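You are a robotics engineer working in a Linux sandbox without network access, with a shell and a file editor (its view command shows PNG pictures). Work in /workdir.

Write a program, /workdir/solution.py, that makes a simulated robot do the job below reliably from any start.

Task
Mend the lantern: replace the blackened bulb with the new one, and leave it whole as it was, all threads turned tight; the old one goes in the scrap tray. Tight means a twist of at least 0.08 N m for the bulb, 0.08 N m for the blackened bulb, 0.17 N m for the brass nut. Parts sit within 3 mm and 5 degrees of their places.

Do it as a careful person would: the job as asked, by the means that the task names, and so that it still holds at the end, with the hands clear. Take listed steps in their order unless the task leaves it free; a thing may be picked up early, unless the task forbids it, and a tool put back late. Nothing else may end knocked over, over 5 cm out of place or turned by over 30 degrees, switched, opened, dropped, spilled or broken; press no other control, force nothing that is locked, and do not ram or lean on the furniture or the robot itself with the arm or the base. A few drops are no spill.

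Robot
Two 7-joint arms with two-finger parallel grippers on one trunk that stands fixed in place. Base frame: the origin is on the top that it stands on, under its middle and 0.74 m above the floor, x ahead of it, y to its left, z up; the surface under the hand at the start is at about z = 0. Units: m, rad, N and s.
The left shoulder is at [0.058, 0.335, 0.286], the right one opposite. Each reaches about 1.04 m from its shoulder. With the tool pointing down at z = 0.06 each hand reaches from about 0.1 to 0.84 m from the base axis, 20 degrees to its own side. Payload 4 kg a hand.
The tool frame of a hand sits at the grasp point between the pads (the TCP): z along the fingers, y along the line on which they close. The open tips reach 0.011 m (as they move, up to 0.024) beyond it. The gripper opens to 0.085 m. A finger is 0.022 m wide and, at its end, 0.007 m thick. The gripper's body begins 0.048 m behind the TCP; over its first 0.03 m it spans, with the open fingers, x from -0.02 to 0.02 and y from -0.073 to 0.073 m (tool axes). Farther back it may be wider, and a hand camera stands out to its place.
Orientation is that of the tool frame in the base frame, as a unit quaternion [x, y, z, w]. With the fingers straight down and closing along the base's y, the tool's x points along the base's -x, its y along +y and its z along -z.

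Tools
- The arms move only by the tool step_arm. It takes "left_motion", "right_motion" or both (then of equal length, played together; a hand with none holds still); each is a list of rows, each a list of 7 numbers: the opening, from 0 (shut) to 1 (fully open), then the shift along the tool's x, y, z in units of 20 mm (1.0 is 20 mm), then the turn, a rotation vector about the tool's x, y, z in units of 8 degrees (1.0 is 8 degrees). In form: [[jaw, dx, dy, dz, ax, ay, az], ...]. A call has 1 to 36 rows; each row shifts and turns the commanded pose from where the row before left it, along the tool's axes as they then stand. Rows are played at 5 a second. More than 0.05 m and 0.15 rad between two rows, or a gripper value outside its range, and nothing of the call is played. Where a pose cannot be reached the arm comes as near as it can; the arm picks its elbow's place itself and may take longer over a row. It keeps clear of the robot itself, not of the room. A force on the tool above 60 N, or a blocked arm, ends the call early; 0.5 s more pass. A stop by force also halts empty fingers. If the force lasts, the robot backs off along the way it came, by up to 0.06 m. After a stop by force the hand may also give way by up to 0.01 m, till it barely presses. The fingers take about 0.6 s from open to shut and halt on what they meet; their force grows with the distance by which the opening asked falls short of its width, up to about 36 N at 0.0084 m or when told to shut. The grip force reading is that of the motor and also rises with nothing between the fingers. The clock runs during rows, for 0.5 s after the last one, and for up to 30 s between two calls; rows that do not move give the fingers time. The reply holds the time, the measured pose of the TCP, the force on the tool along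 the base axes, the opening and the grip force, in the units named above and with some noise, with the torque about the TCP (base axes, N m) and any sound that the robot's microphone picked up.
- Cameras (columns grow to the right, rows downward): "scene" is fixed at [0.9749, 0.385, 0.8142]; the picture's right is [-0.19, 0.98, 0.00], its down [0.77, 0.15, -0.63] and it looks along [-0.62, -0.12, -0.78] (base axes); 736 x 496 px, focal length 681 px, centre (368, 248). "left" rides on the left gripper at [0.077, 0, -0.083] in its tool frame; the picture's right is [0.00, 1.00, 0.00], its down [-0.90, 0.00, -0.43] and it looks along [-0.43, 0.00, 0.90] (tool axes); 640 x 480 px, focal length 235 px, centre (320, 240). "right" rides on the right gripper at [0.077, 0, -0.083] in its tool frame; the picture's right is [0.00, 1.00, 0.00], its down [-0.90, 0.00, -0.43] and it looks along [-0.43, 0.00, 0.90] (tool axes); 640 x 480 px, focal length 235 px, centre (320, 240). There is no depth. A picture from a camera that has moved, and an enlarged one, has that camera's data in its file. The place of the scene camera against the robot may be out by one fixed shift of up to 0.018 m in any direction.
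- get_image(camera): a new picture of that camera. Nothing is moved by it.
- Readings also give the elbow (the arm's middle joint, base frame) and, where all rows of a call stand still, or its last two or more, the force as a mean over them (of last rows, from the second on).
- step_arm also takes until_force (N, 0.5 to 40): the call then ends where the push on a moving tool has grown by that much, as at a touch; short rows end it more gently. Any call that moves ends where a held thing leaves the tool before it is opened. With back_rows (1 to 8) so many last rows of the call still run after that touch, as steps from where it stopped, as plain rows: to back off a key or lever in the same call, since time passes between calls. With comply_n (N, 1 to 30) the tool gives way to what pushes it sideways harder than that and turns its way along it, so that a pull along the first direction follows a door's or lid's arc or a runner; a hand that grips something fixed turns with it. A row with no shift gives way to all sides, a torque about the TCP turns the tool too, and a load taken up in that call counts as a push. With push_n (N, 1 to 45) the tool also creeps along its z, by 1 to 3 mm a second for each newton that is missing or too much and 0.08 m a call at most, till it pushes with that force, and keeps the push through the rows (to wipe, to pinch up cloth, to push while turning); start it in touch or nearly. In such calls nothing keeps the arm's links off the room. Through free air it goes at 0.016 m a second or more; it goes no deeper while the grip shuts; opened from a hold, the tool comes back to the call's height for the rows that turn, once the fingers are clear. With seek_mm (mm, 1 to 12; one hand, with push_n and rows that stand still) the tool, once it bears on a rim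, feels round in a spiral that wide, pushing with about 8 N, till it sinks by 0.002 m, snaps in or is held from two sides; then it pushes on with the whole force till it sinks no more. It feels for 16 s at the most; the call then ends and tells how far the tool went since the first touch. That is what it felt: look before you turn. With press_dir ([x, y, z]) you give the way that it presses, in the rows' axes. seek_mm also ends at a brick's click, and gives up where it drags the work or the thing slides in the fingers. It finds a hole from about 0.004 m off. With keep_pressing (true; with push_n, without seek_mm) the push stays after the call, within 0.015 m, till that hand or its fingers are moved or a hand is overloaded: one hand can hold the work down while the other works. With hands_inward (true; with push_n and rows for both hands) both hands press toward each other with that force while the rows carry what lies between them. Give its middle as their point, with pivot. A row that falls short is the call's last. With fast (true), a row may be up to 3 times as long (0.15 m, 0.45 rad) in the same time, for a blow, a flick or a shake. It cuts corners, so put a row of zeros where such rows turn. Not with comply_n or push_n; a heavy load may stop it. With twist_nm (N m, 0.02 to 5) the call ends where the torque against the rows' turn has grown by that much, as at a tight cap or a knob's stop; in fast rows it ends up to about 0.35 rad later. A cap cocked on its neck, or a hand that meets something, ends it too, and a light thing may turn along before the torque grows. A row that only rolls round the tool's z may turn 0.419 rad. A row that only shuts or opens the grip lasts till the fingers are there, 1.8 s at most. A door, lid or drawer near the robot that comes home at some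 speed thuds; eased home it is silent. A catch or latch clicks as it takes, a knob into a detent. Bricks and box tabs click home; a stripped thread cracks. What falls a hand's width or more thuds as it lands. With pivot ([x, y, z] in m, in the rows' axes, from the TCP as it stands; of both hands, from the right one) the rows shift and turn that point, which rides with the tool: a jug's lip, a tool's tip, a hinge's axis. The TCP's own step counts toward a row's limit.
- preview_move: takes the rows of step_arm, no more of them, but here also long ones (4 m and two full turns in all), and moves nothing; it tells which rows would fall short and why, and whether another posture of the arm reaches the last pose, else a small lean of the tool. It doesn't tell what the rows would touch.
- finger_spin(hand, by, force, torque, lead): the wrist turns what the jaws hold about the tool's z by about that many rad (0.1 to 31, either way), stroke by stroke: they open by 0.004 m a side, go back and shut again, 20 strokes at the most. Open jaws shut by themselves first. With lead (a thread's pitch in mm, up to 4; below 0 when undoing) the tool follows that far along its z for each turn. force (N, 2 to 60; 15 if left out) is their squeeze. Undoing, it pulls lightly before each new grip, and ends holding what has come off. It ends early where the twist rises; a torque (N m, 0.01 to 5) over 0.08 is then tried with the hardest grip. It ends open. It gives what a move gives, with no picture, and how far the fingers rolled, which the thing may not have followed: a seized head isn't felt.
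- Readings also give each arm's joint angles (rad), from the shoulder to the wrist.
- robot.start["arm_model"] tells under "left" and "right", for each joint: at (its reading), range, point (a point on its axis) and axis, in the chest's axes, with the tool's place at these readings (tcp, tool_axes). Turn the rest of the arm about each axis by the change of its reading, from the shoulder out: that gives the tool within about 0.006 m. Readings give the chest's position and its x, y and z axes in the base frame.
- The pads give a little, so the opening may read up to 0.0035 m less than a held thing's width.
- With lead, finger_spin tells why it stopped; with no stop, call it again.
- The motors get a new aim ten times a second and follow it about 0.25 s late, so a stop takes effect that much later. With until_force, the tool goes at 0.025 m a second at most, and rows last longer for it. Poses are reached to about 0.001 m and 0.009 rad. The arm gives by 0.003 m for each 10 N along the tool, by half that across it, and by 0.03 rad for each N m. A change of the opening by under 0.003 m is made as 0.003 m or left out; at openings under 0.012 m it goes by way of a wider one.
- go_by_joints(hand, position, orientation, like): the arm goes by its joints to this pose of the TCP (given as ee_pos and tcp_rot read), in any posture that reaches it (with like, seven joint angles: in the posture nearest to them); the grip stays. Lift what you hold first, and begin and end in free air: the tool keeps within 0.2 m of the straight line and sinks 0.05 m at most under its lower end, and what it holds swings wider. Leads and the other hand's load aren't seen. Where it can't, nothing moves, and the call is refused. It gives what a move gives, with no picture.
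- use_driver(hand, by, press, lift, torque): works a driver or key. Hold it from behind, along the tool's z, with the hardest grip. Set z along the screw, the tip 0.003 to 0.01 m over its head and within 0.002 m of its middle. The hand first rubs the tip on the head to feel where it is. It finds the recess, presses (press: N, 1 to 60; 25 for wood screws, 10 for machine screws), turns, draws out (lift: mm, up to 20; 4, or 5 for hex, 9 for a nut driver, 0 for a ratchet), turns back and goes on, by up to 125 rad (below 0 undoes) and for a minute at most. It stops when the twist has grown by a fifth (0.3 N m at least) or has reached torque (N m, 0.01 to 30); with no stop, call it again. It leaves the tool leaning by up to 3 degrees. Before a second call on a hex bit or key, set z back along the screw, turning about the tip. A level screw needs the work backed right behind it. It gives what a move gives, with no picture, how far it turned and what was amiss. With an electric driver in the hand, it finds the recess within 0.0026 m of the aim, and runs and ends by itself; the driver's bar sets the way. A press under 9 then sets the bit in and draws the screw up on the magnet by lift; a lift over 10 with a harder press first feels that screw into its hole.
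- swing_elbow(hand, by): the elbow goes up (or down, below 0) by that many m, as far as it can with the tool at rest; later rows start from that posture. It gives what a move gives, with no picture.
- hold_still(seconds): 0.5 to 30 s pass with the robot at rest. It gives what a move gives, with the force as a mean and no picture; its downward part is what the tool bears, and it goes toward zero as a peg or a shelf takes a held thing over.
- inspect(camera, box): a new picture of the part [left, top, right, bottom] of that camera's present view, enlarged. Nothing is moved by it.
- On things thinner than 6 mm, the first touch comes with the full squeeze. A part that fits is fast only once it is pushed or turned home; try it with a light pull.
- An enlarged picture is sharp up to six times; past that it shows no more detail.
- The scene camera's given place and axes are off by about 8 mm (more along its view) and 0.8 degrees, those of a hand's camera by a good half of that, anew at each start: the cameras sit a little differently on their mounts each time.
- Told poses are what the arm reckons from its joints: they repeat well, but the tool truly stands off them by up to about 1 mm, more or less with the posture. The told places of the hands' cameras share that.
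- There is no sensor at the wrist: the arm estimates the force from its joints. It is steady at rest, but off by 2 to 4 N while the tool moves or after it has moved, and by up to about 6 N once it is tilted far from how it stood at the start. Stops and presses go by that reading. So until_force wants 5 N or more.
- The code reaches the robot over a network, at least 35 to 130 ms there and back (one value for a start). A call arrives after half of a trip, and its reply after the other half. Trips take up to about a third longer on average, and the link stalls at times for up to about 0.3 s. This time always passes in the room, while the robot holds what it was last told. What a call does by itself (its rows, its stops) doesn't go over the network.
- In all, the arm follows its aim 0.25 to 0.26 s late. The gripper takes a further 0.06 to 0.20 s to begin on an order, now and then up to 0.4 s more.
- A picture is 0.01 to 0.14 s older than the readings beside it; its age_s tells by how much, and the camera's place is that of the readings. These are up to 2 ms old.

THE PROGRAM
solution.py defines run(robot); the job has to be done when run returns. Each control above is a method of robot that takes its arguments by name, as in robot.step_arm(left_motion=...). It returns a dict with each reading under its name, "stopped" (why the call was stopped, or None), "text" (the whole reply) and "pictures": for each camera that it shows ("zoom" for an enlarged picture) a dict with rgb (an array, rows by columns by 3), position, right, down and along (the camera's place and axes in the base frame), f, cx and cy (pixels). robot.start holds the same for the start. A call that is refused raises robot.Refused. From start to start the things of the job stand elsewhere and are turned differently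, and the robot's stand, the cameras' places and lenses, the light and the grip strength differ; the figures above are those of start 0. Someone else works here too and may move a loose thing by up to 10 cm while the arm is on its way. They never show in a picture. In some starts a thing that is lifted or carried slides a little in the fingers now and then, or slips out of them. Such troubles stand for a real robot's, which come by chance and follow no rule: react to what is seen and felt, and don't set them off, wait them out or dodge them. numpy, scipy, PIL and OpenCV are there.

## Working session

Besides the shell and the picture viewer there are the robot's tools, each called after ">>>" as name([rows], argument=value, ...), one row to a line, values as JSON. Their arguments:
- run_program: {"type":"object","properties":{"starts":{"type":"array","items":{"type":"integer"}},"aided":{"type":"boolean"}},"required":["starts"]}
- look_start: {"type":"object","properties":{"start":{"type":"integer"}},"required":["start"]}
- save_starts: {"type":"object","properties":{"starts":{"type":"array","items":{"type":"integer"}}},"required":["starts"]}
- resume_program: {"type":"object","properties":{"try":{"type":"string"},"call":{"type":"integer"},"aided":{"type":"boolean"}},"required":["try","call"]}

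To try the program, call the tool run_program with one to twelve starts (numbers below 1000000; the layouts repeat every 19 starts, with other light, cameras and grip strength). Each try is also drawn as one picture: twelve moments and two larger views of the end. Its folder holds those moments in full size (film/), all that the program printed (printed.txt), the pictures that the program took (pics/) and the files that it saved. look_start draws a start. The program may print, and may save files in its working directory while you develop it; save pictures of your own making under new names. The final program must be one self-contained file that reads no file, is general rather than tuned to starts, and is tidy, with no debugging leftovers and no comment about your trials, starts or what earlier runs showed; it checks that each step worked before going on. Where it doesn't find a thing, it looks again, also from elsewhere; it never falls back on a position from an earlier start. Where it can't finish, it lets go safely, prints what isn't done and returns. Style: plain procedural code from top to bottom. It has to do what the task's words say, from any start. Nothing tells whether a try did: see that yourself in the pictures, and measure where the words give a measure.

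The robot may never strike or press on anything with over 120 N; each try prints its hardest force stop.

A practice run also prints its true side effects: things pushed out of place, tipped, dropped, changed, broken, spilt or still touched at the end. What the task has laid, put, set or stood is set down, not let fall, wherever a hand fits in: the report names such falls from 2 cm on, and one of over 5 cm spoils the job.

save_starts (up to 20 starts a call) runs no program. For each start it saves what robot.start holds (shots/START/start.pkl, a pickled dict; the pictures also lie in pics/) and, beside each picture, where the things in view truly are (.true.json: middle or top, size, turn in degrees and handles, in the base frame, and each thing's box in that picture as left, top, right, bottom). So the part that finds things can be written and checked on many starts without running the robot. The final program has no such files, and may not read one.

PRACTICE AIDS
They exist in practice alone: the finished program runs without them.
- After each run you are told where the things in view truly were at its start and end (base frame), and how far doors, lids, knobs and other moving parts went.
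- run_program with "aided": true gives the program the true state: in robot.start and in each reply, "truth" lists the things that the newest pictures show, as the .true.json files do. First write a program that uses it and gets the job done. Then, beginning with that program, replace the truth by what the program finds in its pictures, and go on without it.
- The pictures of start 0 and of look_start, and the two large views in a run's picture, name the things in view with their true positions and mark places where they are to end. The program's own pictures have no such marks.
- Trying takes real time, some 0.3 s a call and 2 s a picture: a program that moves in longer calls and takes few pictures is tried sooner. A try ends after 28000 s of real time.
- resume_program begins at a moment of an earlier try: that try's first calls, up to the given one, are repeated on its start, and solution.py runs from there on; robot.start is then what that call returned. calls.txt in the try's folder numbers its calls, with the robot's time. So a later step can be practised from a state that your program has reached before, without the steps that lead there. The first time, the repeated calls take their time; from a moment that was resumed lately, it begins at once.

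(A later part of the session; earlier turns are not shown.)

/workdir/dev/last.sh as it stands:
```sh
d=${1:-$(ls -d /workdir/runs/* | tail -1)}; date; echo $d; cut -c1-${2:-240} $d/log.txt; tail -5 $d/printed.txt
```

```bash
cd /workdir; sh dev/last.sh "" 215 | sed 's/back \[[^]]*\]//; s/every row is in reach/OK/; s/would fall short//; s/left hand//' | head -70
```

```text
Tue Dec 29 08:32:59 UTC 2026
/workdir/runs/008_start16
start l t0.0 p[0.4582, -0.045, 0.382] yaw -0.0 tilt 0.1 F[-0.3, 0.0, 0.0] M[-0.06, -0.07, -0.03] w0.0853 0
start r t0.0 p[0.4417, -0.6444, 0.2998] yaw -0.0 tilt 0.0 F[0.0, 0.0, 0.0] M[0.01, 0.0, 0.0] w0.0853 0
move l t1.8 p[0.2992, 0.1003, 0.3796] yaw -0.0 tilt 0.3 F[-0.6, -1.8, -0.1] M[0.31, 0.04, -0.08] w0.0853 0 q[0.686, 0.04, -0.077, 1.585, 0.003, 1.511, 2.377]
move r t3.8 p[0.1984, -0.7585, 0.3294] yaw 44.9 tilt 0.5 F[0.5, 1.4, -1.0] M[-0.2, 0.26, -0.14] w0.0853 0 q[-1.044, 0.34, 0.325, 1.382, -0.113, 1.438, -0.991]
move l t6.9 p[0.1897, -0.1995, 0.3308] yaw -45.0 tilt 0.2 F[-0.5, 0.6, 0.0] M[-0.13, 0.01, 0.0] w0.0853 0 q[1.173, 0.607, -0.332, 0.969, 0.183, 1.593, 2.484]
move r t8.8 p[0.23, -0.8529, 0.3292] yaw 89.8 tilt 0.2 F[1.5, 0.9, -0.2] M[0.02, 0.21, -0.25] w0.0853 0 q[-1.194, 0.595, 0.141, 0.962, -0.08, 1.592, -0.264]
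[0.142, -0.552, 0.6339]
move l t9.9 p[0.1996, -0.2496, 0.3001] yaw -60.0 tilt 0.3 F[-1.5, -0.6, 0.3] M[0.05, -0.01, 0.0] w0.0853 0 q[1.196, 0.768, -0.372, 0.78, 0.251, 1.632, 2.733]
-72 -72 0  OK
-72 -72 8   : row 2 (row 2: OTHER; short by 0.057 m and 0.07 rad; another posture of the arm reaches the last pose)
-72 -72 16   : row 2, 3 (row 2: OTHER; short by 0.056 m and 0.105 rad; another posture of the arm reaches the last pose)
-72 -72 30   : row 2, 3 (row 2: OTHER; short by 0.055 m and 0.227 rad; no clear posture reaches the last pose from here; it does with the tool turned by [-0.07, 0.209
-72 -65 0  OK
-72 -65 8   : row 2, 3 (row 2: OTHER; short by 0.069 m and 0.07 rad; another posture of the arm reaches the last pose)
-72 -65 16   : row 2, 3 (row 2: OTHER; short by 0.071 m and 0.14 rad; another posture of the arm reaches the last pose)
-72 -65 30   : row 2, 3 (row 2: OTHER; short by 0.07 m and 0.279 rad; no clear posture reaches the last pose from here; it does with the tool turned by [-0.087, 0.209
-72 -55 0   : row 3 (row 3: OTHER; short by 0.072 m and 0.0 rad; another posture of the arm reaches the last pose)
-72 -55 8   : row 3 (row 3: OTHER; short by 0.096 m and 0.0 rad; another posture of the arm reaches the last pose)
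-72 -55 16   : row 2, 3 (row 2: OTHER; short by 0.068 m and 0.14 rad; another posture of the arm reaches the last pose)
-72 -55 30   : row 2, 3 (row 2: OTHER; short by 0.082 m and 0.314 rad; no clear posture reaches the last pose from here; it does with the tool turned by [-0.122, 0.19
-72 -45 0   : row 3 (row 3: OTHER; short by 0.089 m and 0.0 rad; another posture of the arm reaches the last pose)
-72 -45 8   : row 2, 3 (row 2: OTHER; short by 0.006 m and 0.0 rad; no clear posture reaches the last pose from here; it does with the tool turned by [-0.192, 0.192, 
-72 -45 16   : row 2, 3 (row 2: OTHER; short by 0.014 m and 0.035 rad; no clear posture reaches the last pose from here; it does with the tool turned by [-0.175, 0.17
-72 -45 30   : row 2, 3 (row 2: OTHER; short by 0.071 m and 0.279 rad; no clear posture reaches the last pose from here; it does with the tool turned by [-0.157, 0.15
-72 -20 0   : row 2, 3 (row 2: OTHER; short by 0.043 m and 0.0 rad; no clear posture reaches the last pose from here; it does with the tool turned by [-0.244, 0.087, 0.0] r
-72 -20 8   : row 2, 3 (row 2: OTHER; short by 0.051 m and 0.052 rad; no clear posture reaches the last pose from here; it does with the tool turned by [-0.105, 0.244
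-72 -20 16   : row 2, 3 (row 2: OTHER; short by 0.056 m and 0.105 rad; no clear posture reaches the last pose from here; it does with the tool turned by [-0.471, 0.17
-72 -20 30   : row 2, 3 (row 2: OTHER; short by 0.06 m and 0.244 rad; no clear posture reaches the last pose from here; it does with the tool turned by [-0.419, 0.157
move l t17.0 p[0.1999, -0.2496, 0.3011] yaw 135.0 tilt 0.3 F[0.2, 0.3, -0.2] M[-0.12, 0.05, -0.11] w0.0853 0 q[1.45, 0.737, 0.316, 0.806, -0.215, 1.621, -0.438]
-72 75 0  OK
-72 75 8  OK
-72 75 16  OK
-72 75 30  OK
-72 100 0  OK
-72 100 8  OK
-72 100 16  OK
-72 100 30  OK
-72 115 0  OK
-72 115 8  OK
-72 115 16   : row 2, 3 (row 2: OTHER; short by 0.068 m and 0.14 rad; another posture of the arm reaches the last pose)
-72 115 30   : row 2, 3 (row 2: OTHER; short by 0.068 m and 0.279 rad; no clear posture reaches the last pose from here; it does with the tool turned by [-0.227, 0.07
-72 135 0  OK
-72 135 8  OK
-72 135 16   : row 3 (row 3: OTHER; short by 0.026 m and 0.0 rad; no clear posture reaches the last pose from here; it does with the tool turned by [-0.262, 0.0, -0.0
-72 135 30   : row 2, 3 (row 2: OTHER; short by 0.07 m and 0.279 rad; no clear posture reaches the last pose from here; it does with the tool turned by [-0.157, 0.157
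-72 155 0  OK
-72 155 8  OK
-72 155 16   : row 2, 3 (row 2: OTHER; short by 0.028 m and 0.052 rad; no clear posture reaches the last pose from here; it does with the tool turned by [-0.227, 0.10
-72 155 30   : row 2, 3 (row 2: OTHER; short by 0.045 m and 0.175 rad; no clear posture reaches the last pose from here; it does with the tool turned by [-0.209, 0.08
-72 170 0  OK
-72 170 8  OK
-72 170 16   : row 2, 3 (row 2: OTHER; short by 0.043 m and 0.087 rad; no clear posture reaches the last pose from here; it does with the tool turned by [-0.244, 0.05
-72 170 30   : row 2, 3 (row 2: OTHER; short by 0.064 m and 0.262 rad; no clear posture reaches the last pose from here; it does with the tool turned by [-0.454, 0.08
-72 195 0  OK
-72 195 8  OK
-72 195 16   : row 2, 3 (row 2: OTHER; short by 0.043 m and 0.087 rad; no clear posture reaches the last pose from here; it does with the tool turned by [-0.227, 0.14
-72 195 30   : row 2, 3 (row 2: OTHER; short by 0.069 m and 0.262 rad; no clear posture reaches the last pose from here)
move r t21.1 p[0.4815, -0.6829, 0.3298] yaw 89.8 tilt 0.1 F[1.0, 1.9, -0.3] M[-0.21, 0.05, 0.04] w0.0853 0 q[-0.646, 0.593, 0.115, 0.963, -0.065, 1.59, -0.833]
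[0.2451, -0.476, 0.634]
move l t27.5 p[0.1994, -0.2497, 0.3] yaw -59.9 tilt 0.1 F[-0.3, -0.2, 0.6] M[0.03, -0.09, -0.05] w0.0853 0 q[1.199, 0.759, -0.361, 0.794, 0.244, 1.618, 2.733]
-40 -72 0   : row 2, 3 (row 2: OTHER; short by 0.013 m and 0.0 rad; another posture of the arm reaches the last pose)
-40 -72 8  OK
-40 -72 16  OK
-40 -72 30   : row 2, 3 (row 2: OTHER; short by 0.033 m and 0.122 rad; no clear posture reaches the last pose from here; it does with the tool turned by [-0.07, 0.209
-40 -65 0   : row 2, 3 (row 2: OTHER; short by 0.013 m and 0.0 rad; another posture of the arm reaches the last pose)
-40 -65 8  OK
-40 -65 16   : row 2 (row 2: OTHER; short by 0.038 m and 0.087 rad; another posture of the arm reaches the last pose)
-40 -65 30   : row 2, 3 (row 2: OTHER; short by 0.065 m and 0.262 rad; no clear posture reaches the last pose from here; it does with the tool turned by [-0.087, 0.20
```

```bash
cd /workdir; sh dev/last.sh "" 400 | sed 's/back \[[^]]*\]//; s/every row is in reach/OK/; s/would fall short//; s/left hand//; s/; no clear posture.*/ NO/; s/; another posture.*/ ALT/; s/: OTHER; short by//' | sed -n '71,125p' | cut -c1-70 | paste - - ; tail -1 runs/008_start16/log.txt
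```

```text
-40 -55 0   : row 2, 3 (row 2 0.013 m and 0.0 rad ALT	-40 -55 8   : row 3 (row 3 0.098 m and 0.0 rad ALT
-40 -55 16   : row 3 (row 3 0.11 m and 0.0 rad ALT	-40 -55 30   : row 2, 3 (row 2 0.071 m and 0.279 rad NO
-40 -45 0   : row 2, 3 (row 2 0.013 m and 0.0 rad ALT	-40 -45 8   : row 2, 3 (row 2 0.004 m and 0.0 rad NO
-40 -45 16   : row 2, 3 (row 2 0.017 m and 0.035 rad NO	-40 -45 30   : row 2, 3 (row 2 0.056 m and 0.227 rad NO
-40 -20 0   : row 2, 3 (row 2 0.043 m and 0.0 rad NO	-40 -20 8   : row 2, 3 (row 2 0.055 m and 0.07 rad NO
-40 -20 16   : row 2, 3 (row 2 0.061 m and 0.122 rad NO	-40 -20 30   : row 2, 3 (row 2 0.068 m and 0.279 rad NO
move l t34.3 p[0.1996, -0.2494, 0.3] yaw 135.2 tilt 0.2 F[-0.6, -0.4, 	-40 75 0   : row 2, 3 (row 2 0.013 m and 0.0 rad ALT
-40 75 8  OK	-40 75 16  OK
-40 75 30  OK	-40 100 0   : row 2, 3 (row 2 0.013 m and 0.0 rad ALT
-40 100 8  OK	-40 100 16  OK
-40 100 30  OK	-40 115 0   : row 2, 3 (row 2 0.013 m and 0.0 rad ALT
-40 115 8  OK	-40 115 16  OK
-40 115 30   : row 2, 3 (row 2 0.061 m and 0.244 rad NO	-40 135 0   : row 2, 3 (row 2 0.011 m and 0.0 rad ALT
-40 135 8  OK	-40 135 16   : row 3 (row 3 0.014 m and 0.0 rad NO
-40 135 30   : row 2, 3 (row 2 0.054 m and 0.227 rad NO	-40 155 0   : row 2, 3 (row 2 0.011 m and 0.0 rad ALT
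-40 155 8   : row 3 (row 3 0.07 m and 0.0 rad ALT	-40 155 16   : row 2, 3 (row 2 0.025 m and 0.052 rad NO
-40 155 30   : row 2, 3 (row 2 0.047 m and 0.192 rad NO	-40 170 0   : row 2, 3 (row 2 0.011 m and 0.0 rad ALT
-40 170 8   : row 2, 3 (row 2 0.024 m and 0.017 rad NO	-40 170 16   : row 2, 3 (row 2 0.033 m and 0.07 rad NO
-40 170 30   : row 2, 3 (row 2 0.064 m and 0.262 rad NO	-40 195 0   : row 2, 3 (row 2 0.011 m and 0.0 rad ALT
-40 195 8   : row 2, 3 (row 2 0.038 m and 0.035 rad NO	-40 195 16   : row 2, 3 (row 2 0.052 m and 0.105 rad NO
-40 195 30   : row 2, 3 (row 2 0.066 m and 0.262 rad NO	
-40 195 30 back [-0.48 -0.13  0.87] left hand would fall short: row 2, 3 (row 2: OTHER; short by 0.066 m and 0.262 rad; no clear posture reaches the last pose from here)
```

```bash
cd /workdir; cat > dev/stance.py <<'E'
import numpy as np
from scipy.spatial.transform import Rotation as Rot
from scipy.spatial import cKDTree
def box(c,h,R=np.eye(3),d=0.002):
    g=np.stack(np.meshgrid(*[np.linspace(-a,a,max(2,int(2*a/d)+1)) for a in h]),-1).reshape(-1,3)
    g=g[(np.abs(np.abs(g)-h)<1e-9).any(1)]
    return g@R.T+c
def link(a,b,hx,r):
    a,b=np.array([0,*a]),np.array([0,*b]); L=np.linalg.norm(b-a); z=(b-a)/L; R=np.stack([[1,0,0],np.cross(z,[1,0,0]),z],1)
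    return box((a+b)/2,np.array([hx,r,L/2+r*0.7]),R)
def hand(w):
    fy=w/2+0.007; fz=-0.078+np.sqrt(0.0572**2-(fy-0.0127)**2); tip=fz+0.0445
    ang=np.arcsin((fy-0.0127)/0.0572); dy,dz=0.0306+0.0317*np.cos(0.58-ang),-0.0845+0.0317*np.sin(0.58-ang)
    parts={'finger':box([0,w/2+.0065,tip-.021],np.array([.011,.0065,.021])),
      'follower':link((fy,fz),(fy+.018,fz-.007),.0135,.006),
      'coupler':link((fy+.018,fz-.007),(dy,dz),.0135,.007),
      'knuckle':link((fy,fz),(.0127,-.078),.0195,.006)}
    parts={k:np.vstack([v,v*[1,-1,1]]) for k,v in parts.items()}
    parts['body']=box([0,0,-.078],np.array([.02,.04,.028]))
    t=np.linspace(0,6.28,80); parts['cyl']=np.vstack([np.c_[.0375*np.cos(t),.0375*np.sin(t),t*0+z] for z in np.arange(-.103,-.15,-.003)])
    parts['cam']=box([.084,0,-.0985],np.array([.012,.014,.012]),Rot.from_rotvec([0,-0.444,0]).as_matrix())
    parts['block']=box([-.04,0,-.104],np.array([.013,.015,.019]))
    return parts
def cage():
    t=np.linspace(0,6.28,200); P=[]
    for z in (.092,.131): P.append(np.c_[.0395*np.cos(t),.0395*np.sin(t),t*0+z,t*0+.002])
    for a in np.radians([45,135,225,315]):
        r=np.interp(np.linspace(0,4,120),range(5),[.039,.039,.036,.025,.012]); z=np.interp(np.linspace(0,4,120),range(5),[.059,.138,.147,.159,.162])
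        P.append(np.c_[r*np.cos(a),r*np.sin(a),z,r*0+.002])
    for z in (.170,.176,.181):
        for r in (.0075,.004): P.append(np.c_[r*np.cos(t),r*np.sin(t),t*0+z,t*0+.003])
    P.append(np.c_[.0105*np.cos(t),.0105*np.sin(t),t*0+.163,t*0+.002])
    return np.vstack(P)
if __name__=='__main__':
    C=cage(); H=hand(0.032)
    for side in (1,-1):
        print('camera','outward' if side==1 else 'inward')
        for tau in (0,6,10,14,18,22,26,30):
            row=[]
            for d in (0,10,20,25,30,35,40,45,50,55):
                b=np.array([np.cos(np.radians(d)),np.sin(np.radians(d)),0]); t=np.radians(tau)
                z=-(np.sin(t)*b+[0,0,np.cos(t)]); x=side*(np.cos(t)*b-[0,0,np.sin(t)]); R=np.stack([x,np.cross(z,x),z],1)
                p=np.array([.066,0,.071])-z*0.019
                cl={k:(cKDTree(v@R.T+p).query(C[:,:3])[0]-C[:,3]).min() for k,v in H.items()}
                k=min(cl,key=cl.get); row.append('%4.1f%-3s'%(cl[k]*1000,k[:3]))
            print('%2d'%tau,' '.join(row))
E
python3 dev/stance.py
```

```text
camera outward
 0  2.5blo  1.5blo  1.1knu -1.1knu -1.1knu -1.1knu -1.7cou -1.8knu -1.7cou -1.7cou
 6 12.9knu 10.2knu  7.2knu  5.1knu  2.9knu  1.0knu -0.7knu -1.8cou -1.8cou -1.6fin
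10 16.8knu 14.1knu 11.1knu  9.0knu  6.8knu  4.7knu  2.9knu -0.2cou -1.7cou -1.9cou
14 19.9fin 17.0fin 13.9fin 11.8fin  9.4fin  7.0fin  4.8fin  2.7fin -0.8cou -1.6cou
18 20.7fin 17.9fin 14.9fin 12.8fin 10.4fin  8.2fin  5.9fin  3.8fin  1.8cou -1.6cou
22 21.4fin 18.7fin 15.8fin 13.7fin 11.4fin  9.1fin  6.9fin  4.8fin  2.8fin  1.0cou
26 21.9fin 19.3fin 16.2fin 14.5fin 12.2fin 10.0fin  7.9fin  5.8fin  3.9fin  2.0fin
30 22.3fin 19.8fin 16.3fin 15.0fin 13.0fin 10.8fin  8.7fin  6.8fin  4.7fin  3.0fin
camera inward
 0 -2.4cam -2.9cam  0.5cam -1.1knu -1.1knu -1.1knu -1.7cou -1.8knu -1.7cou -1.7cou
 6 -0.9cam -0.6cam  2.0cam  5.1knu  2.9knu  1.0knu -0.7knu -1.8cou -1.8cou -1.6fin
10  2.5cam  2.6cam  4.0cam  7.2cam  6.8knu  4.7knu  2.9knu -0.2cou -1.7cou -1.9cou
14  7.2cam  7.2cam  7.2cam  9.2cam  9.4fin  7.0fin  4.8fin  2.7fin -0.8cou -1.6cou
18 12.0cam 11.7cam 11.9cam 12.8fin 10.4fin  8.2fin  5.9fin  3.8fin  1.8cou -1.6cou
22 19.2cam 18.6cam 15.8fin 13.7fin 11.4fin  9.1fin  6.9fin  4.8fin  2.8fin  1.0cou
26 21.9fin 19.3fin 16.2fin 14.5fin 12.2fin 10.0fin  7.9fin  5.8fin  3.9fin  2.0fin
30 22.3fin 19.8fin 16.3fin 15.0fin 13.0fin 10.8fin  8.7fin  6.8fin  4.7fin  3.0fin
```

```bash
cd /workdir; ls; ls runs dev; cat dev/lib1.py
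```

```text
dev
pics
runs
shots
solution.py
start0
dev:
kin.py
last.sh
lib0.py
lib1.py
mont.py
stance.py
util.py

runs:
002_start0
003_start16
004_start16
005_start16
006_start0
006_start11
006_start2
006_start5
007_start0
007_start16
007_start5
008_start16
import time
import numpy as np, cv2
from scipy.spatial.transform import Rotation as Rot
np.set_printoptions(precision=4,suppress=True,linewidth=160)
S={}; CMD={}; JAW={}
LOG=open("log.txt","w")
def log(*a): print(*a,file=LOG,flush=True)
D=np.radians
def down(yaw): return Rot.from_euler('z',yaw).as_matrix()@np.diag([-1.,1,-1])
def pose(h): return np.array(S['r'][h+'_ee_pos']),Rot.from_quat(S['r'][h+'_tcp_rot']).as_matrix()
def yaw_of(R): return np.arctan2(-R[0,1],R[1,1])
def note(r,tag='',h=None,names=()):
    S['r']=r
    for h in ([h] if h else ['left','right']):
        p,R=pose(h)
        s='%s %s t%.1f p%s yaw %.1f tilt %.1f F%s M%s w%.4f %.0f'%(tag,h[0],r['clock'],r[h+'_ee_pos'],np.degrees(yaw_of(R)),np.degrees(np.arccos(min(1,-R[2,2]))),r[h+'_force'],r[h+'_moment'],r[h+'_gripper_width'],r[h+'_finger_force'])
        if S.get('q'): s+=' q%s'%r[h+'_joint angles']
        if r['stopped']: s+=' STOP '+r['stopped'].replace("; the commanded pose now lies on the row's line, as far along as the tool got",'').replace('the force on the tool changed by as much as was asked','force')
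        ex=[l for l in r['text'].split('\n') if not l.startswith(('left_','right_','chest','clock','stopped','left joints','right joints'))]
        if ex: s+=' '+'|'.join(ex)
        for n in S.get('watch',()):
            s+=' '+str([(t.get('centre'),t['yaw'],t.get('tilt')) for t in r.get('truth',[]) if t['name']==n])
        log(s)
    return r
def play(h,rows,tag='rows',**k):
    rows=[[float(x) for x in r] for r in rows]
    for i in range(0,len(rows),36):
        part=rows[i:i+36]
        r=note(S['robot'].step_arm(**{h+'_motion':part},**k),tag,h)
        p,R=CMD[h]
        for w in part:
            p=p+R@np.array(w[1:4])*0.02; R=R@Rot.from_rotvec(np.array(w[4:])*D(8)).as_matrix()
        CMD[h]=(p,R); JAW[h]=part[-1][0]*0.085
        if r['stopped'] or 'push_n' in k or 'comply_n' in k:
            CMD[h]=pose(h)
            if r['stopped']: break
    return r
def move(h,p,R=None,jaw=None,step=0.04,turn=0.14,tag='move',spin=0,**k):
    p0,R0=CMD[h]; p=np.array(p,float)
    if R is None: R=R0
    if jaw is None: jaw=JAW[h]
    Z=Rot.from_euler('z',spin).as_matrix()
    rv=Rot.from_matrix(R0.T@Z.T@R).as_rotvec()
    n=int(max(1,np.ceil(np.linalg.norm(p-p0)/step),np.ceil((np.linalg.norm(rv)+abs(spin))/turn)))
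    rows=[];Ra=R0
    for i in range(1,n+1):
        Rb=Rot.from_euler('z',spin*i/n).as_matrix()@R0@Rot.from_rotvec(rv*i/n).as_matrix()
        rows.append([min(1,jaw/0.085),*(Ra.T@(p-p0)/n/0.02),*(Rot.from_matrix(Ra.T@Rb).as_rotvec()/D(8))]); Ra=Rb
    return play(h,rows,tag,**k)
def by(h,d,**k): return move(h,CMD[h][0]+np.array(d),**k)
def grip(h,w,n=1): return play(h,[[min(1,w/0.085),0,0,0,0,0,0]]*n,'grip')
def proj(c,P):
    d=np.asarray(P,float)-c['position']; z=d@c['along']
    return np.stack([c['cx']+c['f']*(d@c['right'])/z,c['cy']+c['f']*(d@c['down'])/z],-1)
def cam(name):
    if name=='scene':
        if 'scene' not in S: S['scene']=S['robot'].get_image(camera='scene')['pictures']['scene']
        return S['scene']
    p,R=pose(name)
    return dict(position=p+R@[0.077,0,-0.083],right=R[:,1],down=R@[-0.9028,0,-0.43],along=R@[-0.43,0,0.9028],f=234.6,cx=320,cy=240)
def zoom(name,P,half):
    c=cam(name); u,v=proj(c,P); H,W=2*c['cy'],2*c['cx']; a=half*W/H
    u=np.clip(u,a,W-a); v=np.clip(v,half,H-half)
    z=S['robot'].inspect(camera=name,box=[int(u-a),int(v-half),int(u+a),int(v+half)])
    return z['pictures']['zoom']
def begin(robot):
    S['robot']=robot; note(robot.start,'start')
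    for h in ['left','right']: CMD[h]=pose(h); JAW[h]=robot.start[h+'_gripper_width']
def truth(name,r=None):
    return [x for x in (r or S['r'])['truth'] if x['name']==name]
def strokes(h,n,sign,amp,wo,wc,rise=0,**k):
    m=int(np.ceil(amp/0.418)); a=sign*amp/m/D(8); z=-rise/m/0.02
    one=[[wc/.085,0,0,0,0,0,0]]+[[wc/.085,0,0,z,0,0,a]]*m+[[wo/.085,0,0,0,0,0,0]]+[[wo/.085,0,0,0,0,0,-a]]*m
    return play(h,one*n,'strokes',**k)
def azim(h,p): return np.arctan2(p[1]-(0.33 if h=='left' else -0.33),p[0]-0.06)
def travel(h,p,yaw,**k):
    p0,R0=CMD[h]; y0=yaw_of(R0)
    q7=S['r'][h+'_joint angles'][6]*(1 if h=='right' else -1)
    rel0=(y0-azim(h,p0)-np.pi-q7+np.pi)%(2*np.pi)-np.pi+q7+np.pi
    rel1=(yaw-azim(h,p))%(2*np.pi)
    return move(h,p,down(yaw),spin=rel1-rel0+azim(h,p)-azim(h,p0),**k)
SH={'left':np.array([.06,.33,0]),'right':np.array([.06,-.33,0])}
Z=np.array([0,0,1.])
def unit(a): return np.array([np.cos(a),np.sin(a),0])
def tilted(yaw,t): return down(yaw)@Rot.from_rotvec([0,t,0]).as_matrix()
def preview(h,poses):
    p0,R0=CMD[h]; rows=[]
    for p,R in poses:
        rows.append([0.38,*(R0.T@(p-p0)/0.02),*(Rot.from_matrix(R0.T@R).as_rotvec()/D(8))]); p0,R0=p,R
    return S['robot'].preview_move(**{h+'_motion':[[float(x) for x in r] for r in rows]})['text']
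```

```bash
cd /workdir; cat dev/kin.py dev/util.py dev/stance.py dev/last.sh dev/mont.py; cat shots/1/pics/*scene*.true.json | head -150
```

```text
import numpy as np, pickle
from scipy.spatial.transform import Rotation as Rot
def load(s): return pickle.load(open(f'/workdir/shots/{s}/start.pkl','rb'))
class Arm:
    def __init__(s,st,hand):
        m=st['arm_model'][hand]
        s.at=np.array(m['at']); s.rng=np.array(m['range']); s.pt=np.array(m['point'])+np.array(st['chest position']); s.ax=np.array(m['axis']); s.ax/=np.linalg.norm(s.ax,axis=1)[:,None]
        s.tcp=np.array(m['tcp'])+np.array(st['chest position']); s.R=np.array(m['tool_axes']).T
    def fk(s,q):
        R=np.eye(3); t=np.zeros(3); P=[];A=[]
        for i in range(7):
            P.append(R@s.pt[i]+t); A.append(R@s.ax[i])
            Ri=Rot.from_rotvec(s.ax[i]*(q[i]-s.at[i])).as_matrix()
            t=R@(s.pt[i]-Ri@s.pt[i])+t; R=R@Ri
        return R@s.tcp+t,R@s.R,np.array(P),np.array(A)
    def ik(s,p,Rt,q0,n=80):
        q=np.array(q0,float)
        for k in range(n):
            t,R,P,A=s.fk(q)
            e=np.r_[p-t,0.3*Rot.from_matrix(Rt@R.T).as_rotvec()]
            if np.linalg.norm(e)<2e-5: break
            J=np.vstack([np.cross(A,t-P).T,0.3*A.T])
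            free=np.ones(7,bool)
            for _ in range(3):
                Jf=J*free
                d=Jf.T@np.linalg.solve(Jf@Jf.T+1e-4*np.eye(6),e)
                bad=((q+d<s.rng[:,0])&(q<=s.rng[:,0]+1e-6))|((q+d>s.rng[:,1])&(q>=s.rng[:,1]-1e-6))
                if not bad.any(): break
                free&=~bad
            d*=min(1,0.4/np.abs(d).max())
            q=np.clip(q+d,s.rng[:,0],s.rng[:,1])
        return q,np.linalg.norm(e)
def down(yaw):
    return Rot.from_euler('z',yaw).as_matrix()@np.diag([-1.,1,-1])
import json,numpy as np,cv2
def pic(f):
    f=f.replace('.png','')
    c={k:(np.array(v) if isinstance(v,list) else v) for k,v in json.load(open(f+'.json')).items()}
    c['rgb']=cv2.imread(f+'.png')[...,::-1].copy(); return c
def proj(c,P):
    d=np.asarray(P,float)-c['position']; z=d@c['along']
    return np.stack([c['cx']+c['f']*(d@c['right'])/z,c['cy']+c['f']*(d@c['down'])/z],-1)
def rect(c,o,a,b,ur,vr,s,grid=0.01,gamma=0.7):
    U,V=np.meshgrid(np.arange(ur[0],ur[1],1/s),np.arange(vr[1],vr[0],-1/s))
    m=proj(c,np.asarray(o)+U[...,None]*np.asarray(a)+V[...,None]*np.asarray(b)).astype('f4')-0.5
    im=cv2.remap(c['rgb'],m[...,0],m[...,1],cv2.INTER_CUBIC)
    im=(255*(im/255.)**gamma).astype('u1'); g=im.copy()
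    if grid:
        for u in np.arange(np.ceil(ur[0]/grid)*grid,ur[1],grid):
            x=int((u-ur[0])*s); cv2.line(g,(x,0),(x,im.shape[0]),(255,0,0) if abs(u)<1e-6 else (0,160,255),1)
        for v in np.arange(np.ceil(vr[0]/grid)*grid,vr[1],grid):
            y=int((vr[1]-v)*s); cv2.line(g,(0,y),(im.shape[1],y),(255,0,0) if abs(v)<1e-6 else (0,160,255),1)
        im=cv2.addWeighted(im,.65,g,.35,0)
        for u in np.arange(np.ceil(ur[0]/grid)*grid,ur[1],grid): cv2.putText(im,'%d'%round(u*1000),(int((u-ur[0])*s),12),0,0.35,(255,255,0))
        for v in np.arange(np.ceil(vr[0]/grid)*grid,vr[1],grid): cv2.putText(im,'%d'%round(v*1000),(0,int((vr[1]-v)*s)),0,0.35,(255,255,0))
    return im
def save(f,im): cv2.imwrite(f,im[...,::-1])
import numpy as np
from scipy.spatial.transform import Rotation as Rot
from scipy.spatial import cKDTree
def box(c,h,R=np.eye(3),d=0.002):
    g=np.stack(np.meshgrid(*[np.linspace(-a,a,max(2,int(2*a/d)+1)) for a in h]),-1).reshape(-1,3)
    g=g[(np.abs(np.abs(g)-h)<1e-9).any(1)]
    return g@R.T+c
def link(a,b,hx,r):
    a,b=np.array([0,*a]),np.array([0,*b]); L=np.linalg.norm(b-a); z=(b-a)/L; R=np.stack([[1,0,0],np.cross(z,[1,0,0]),z],1)
    return box((a+b)/2,np.array([hx,r,L/2+r*0.7]),R)
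def hand(w):
    fy=w/2+0.007; fz=-0.078+np.sqrt(0.0572**2-(fy-0.0127)**2); tip=fz+0.0445
    ang=np.arcsin((fy-0.0127)/0.0572); dy,dz=0.0306+0.0317*np.cos(0.58-ang),-0.0845+0.0317*np.sin(0.58-ang)
    parts={'finger':box([0,w/2+.0065,tip-.021],np.array([.011,.0065,.021])),
      'follower':link((fy,fz),(fy+.018,fz-.007),.0135,.006),
      'coupler':link((fy+.018,fz-.007),(dy,dz),.0135,.007),
      'knuckle':link((fy,fz),(.0127,-.078),.0195,.006)}
    parts={k:np.vstack([v,v*[1,-1,1]]) for k,v in parts.items()}
    parts['body']=box([0,0,-.078],np.array([.02,.04,.028]))
    t=np.linspace(0,6.28,80); parts['cyl']=np.vstack([np.c_[.0375*np.cos(t),.0375*np.sin(t),t*0+z] for z in np.arange(-.103,-.15,-.003)])
    parts['cam']=box([.084,0,-.0985],np.array([.012,.014,.012]),Rot.from_rotvec([0,-0.444,0]).as_matrix())
    parts['block']=box([-.04,0,-.104],np.array([.013,.015,.019]))
    return parts
def cage():
    t=np.linspace(0,6.28,200); P=[]
    for z in (.092,.131): P.append(np.c_[.0395*np.cos(t),.0395*np.sin(t),t*0+z,t*0+.002])
    for a in np.radians([45,135,225,315]):
        r=np.interp(np.linspace(0,4,120),range(5),[.039,.039,.036,.025,.012]); z=np.interp(np.linspace(0,4,120),range(5),[.059,.138,.147,.159,.162])
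        P.append(np.c_[r*np.cos(a),r*np.sin(a),z,r*0+.002])
    for z in (.170,.176,.181):
        for r in (.0075,.004): P.append(np.c_[r*np.cos(t),r*np.sin(t),t*0+z,t*0+.003])
    P.append(np.c_[.0105*np.cos(t),.0105*np.sin(t),t*0+.163,t*0+.002])
    return np.vstack(P)
if __name__=='__main__':
    C=cage(); H=hand(0.032)
    for side in (1,-1):
        print('camera','outward' if side==1 else 'inward')
        for tau in (0,6,10,14,18,22,26,30):
            row=[]
            for d in (0,10,20,25,30,35,40,45,50,55):
                b=np.array([np.cos(np.radians(d)),np.sin(np.radians(d)),0]); t=np.radians(tau)
                z=-(np.sin(t)*b+[0,0,np.cos(t)]); x=side*(np.cos(t)*b-[0,0,np.sin(t)]); R=np.stack([x,np.cross(z,x),z],1)
                p=np.array([.066,0,.071])-z*0.019
                cl={k:(cKDTree(v@R.T+p).query(C[:,:3])[0]-C[:,3]).min() for k,v in H.items()}
                k=min(cl,key=cl.get); row.append('%4.1f%-3s'%(cl[k]*1000,k[:3]))
            print('%2d'%tau,' '.join(row))
d=${1:-$(ls -d /workdir/runs/* | tail -1)}; date; echo $d; cut -c1-${2:-240} $d/log.txt; tail -5 $d/printed.txt
import sys
from PIL import Image, ImageDraw
out,cols,w=sys.argv[1],int(sys.argv[2]),int(sys.argv[3]); fs=sys.argv[4:]
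ims=[]
for f in fs:
    im=Image.open(f).convert('RGB'); im=im.resize((w,int(im.height*w/im.width)),Image.LANCZOS); ImageDraw.Draw(im).text((3,3),'/'.join(f.split('/')[-3:]).replace('/pics/',' ')[-40:],fill=(255,255,0)); ims.append(im)
h=max(i.height for i in ims)
M=Image.new('RGB',(cols*w,h*((len(ims)+cols-1)//cols)))
for i,im in enumerate(ims): M.paste(im,(i%cols*w,i//cols*h))
M.save(out)
{"time_s": 0.0, "things": [{"name": "glass globe", "centre": [0.247, -0.389, 0.103], "size": [0.058, 0.058, 0.094], "yaw": -45.0, "tilt": 0, "foot_top_z": [0.056, 0.15], "box": [328, 212, 359, 263]}, {"name": "wire cage", "centre": [0.247, -0.389, 0.12], "size": [0.156, 0.09, 0.128], "yaw": -45.0, "tilt": 0, "foot_top_z": [0.056, 0.184], "box": [318, 196, 373, 278]}, {"name": "bulb", "centre": [0.363, -0.708, 0.016], "size": [0.033, 0.033, 0.079], "yaw": -67.0, "tilt": 91, "foot_top_z": [-0.003, 0.036], "box": [351, 386, 401, 415]}, {"name": "brass nut", "centre": [0.201, -0.342, 0.067], "size": [0.025, 0.024, 0.016], "yaw": -45.0, "tilt": 0, "foot_top_z": [0.059, 0.075], "box": [320, 229, 332, 241]}, {"name": "brass nut", "centre": [0.294, -0.436, 0.067], "size": [0.025, 0.024, 0.016], "yaw": -45.0, "tilt": 0, "foot_top_z": [0.059, 0.075], "box": [357, 260, 371, 273]}, {"name": "blackened bulb", "centre": [0.247, -0.389, 0.098], "size": [0.033, 0.033, 0.079], "yaw": -45.0, "tilt": 0, "foot_top_z": [0.058, 0.137], "box": [335, 219, 353, 249]}, {"name": "scrap tray", "top": [0.439, -0.519, 0.004], "size": [0.148, 0.108], "yaw": 121.0}, {"name": "scrap tray", "centre": [0.439, -0.519, 0.015], "size": [0.16, 0.12, 0.03], "yaw": -59.0, "tilt": 0, "foot_top_z": [0.0, 0.03], "box": [390, 289, 487, 369]}, {"name": "bulb block", "centre": [0.291, -0.6, 0.012], "size": [0.07, 0.07, 0.024], "yaw":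 -41.0, "tilt": 0, "foot_top_z": [0.0, 0.024], "box": [316, 325, 374, 375]}, {"name": "leaflet", "centre": [0.56, -0.22, 0.133], "size": [0.42, 0.193, 0.265], "yaw": -41.0, "tilt": 0, "foot_top_z": [0.0, 0.265], "box": [406, 109, 637, 315]}]}
```

```bash
cd /workdir; ls runs/006_start2/pics runs/007_start0/pics; python3 dev/mont.py /tmp/m.png 2 736 start0/pics/000_scene.png shots/1/pics/000_scene.png $(ls runs/006_start2/pics/*.png | sed -n '4p;6p')
```

```text
runs/006_start2/pics:
000_left.json
000_left.png
000_right.json
000_right.png
000_scene.json
000_scene.png
003_right.json
003_right.png
004_zoom.json
004_zoom.png
006_right.json
006_right.png
007_zoom.json
007_zoom.png
010_right.json
010_right.png
011_zoom.json
011_zoom.png
012_scene.json
012_scene.png

runs/007_start0/pics:
000_left.json
000_left.png
000_right.json
000_right.png
000_scene.json
000_scene.png
005_left.json
005_left.png
007_zoom.json
007_zoom.png
010_zoom.json
010_zoom.png
060_zoom.json
060_zoom.png
062_zoom.json
062_zoom.png
064_zoom.json
064_zoom.png
067_zoom.json
067_zoom.png
070_zoom.json
070_zoom.png
073_zoom.json
073_zoom.png
075_zoom.json
075_zoom.png
123_zoom.json
123_zoom.png
125_zoom.json
125_zoom.png
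127_zoom.json
127_zoom.png
130_zoom.json
130_zoom.png
132_zoom.json
132_zoom.png
135_left.json
135_left.png
136_zoom.json
136_zoom.png
138_zoom.json
138_zoom.png
141_left.json
141_left.png
142_zoom.json
142_zoom.png
144_zoom.json
144_zoom.png
146_left.json
146_left.png
147_zoom.json
147_zoom.png
152_zoom.json
152_zoom.png
154_left.json
154_left.png
155_zoom.json
155_zoom.png
157_zoom.json
157_zoom.png
159_zoom.json
159_zoom.png
163_zoom.json
163_zoom.png
164_zoom.json
164_zoom.png
169_zoom.json
169_zoom.png
171_left.json
171_left.png
172_zoom.json
172_zoom.png
174_zoom.json
174_zoom.png
176_zoom.json
176_zoom.png
177_scene.json
177_scene.png
178_zoom.json
178_zoom.png
181_zoom.json
181_zoom.png
184_zoom.json
184_zoom.png
185_zoom.json
185_zoom.png
```

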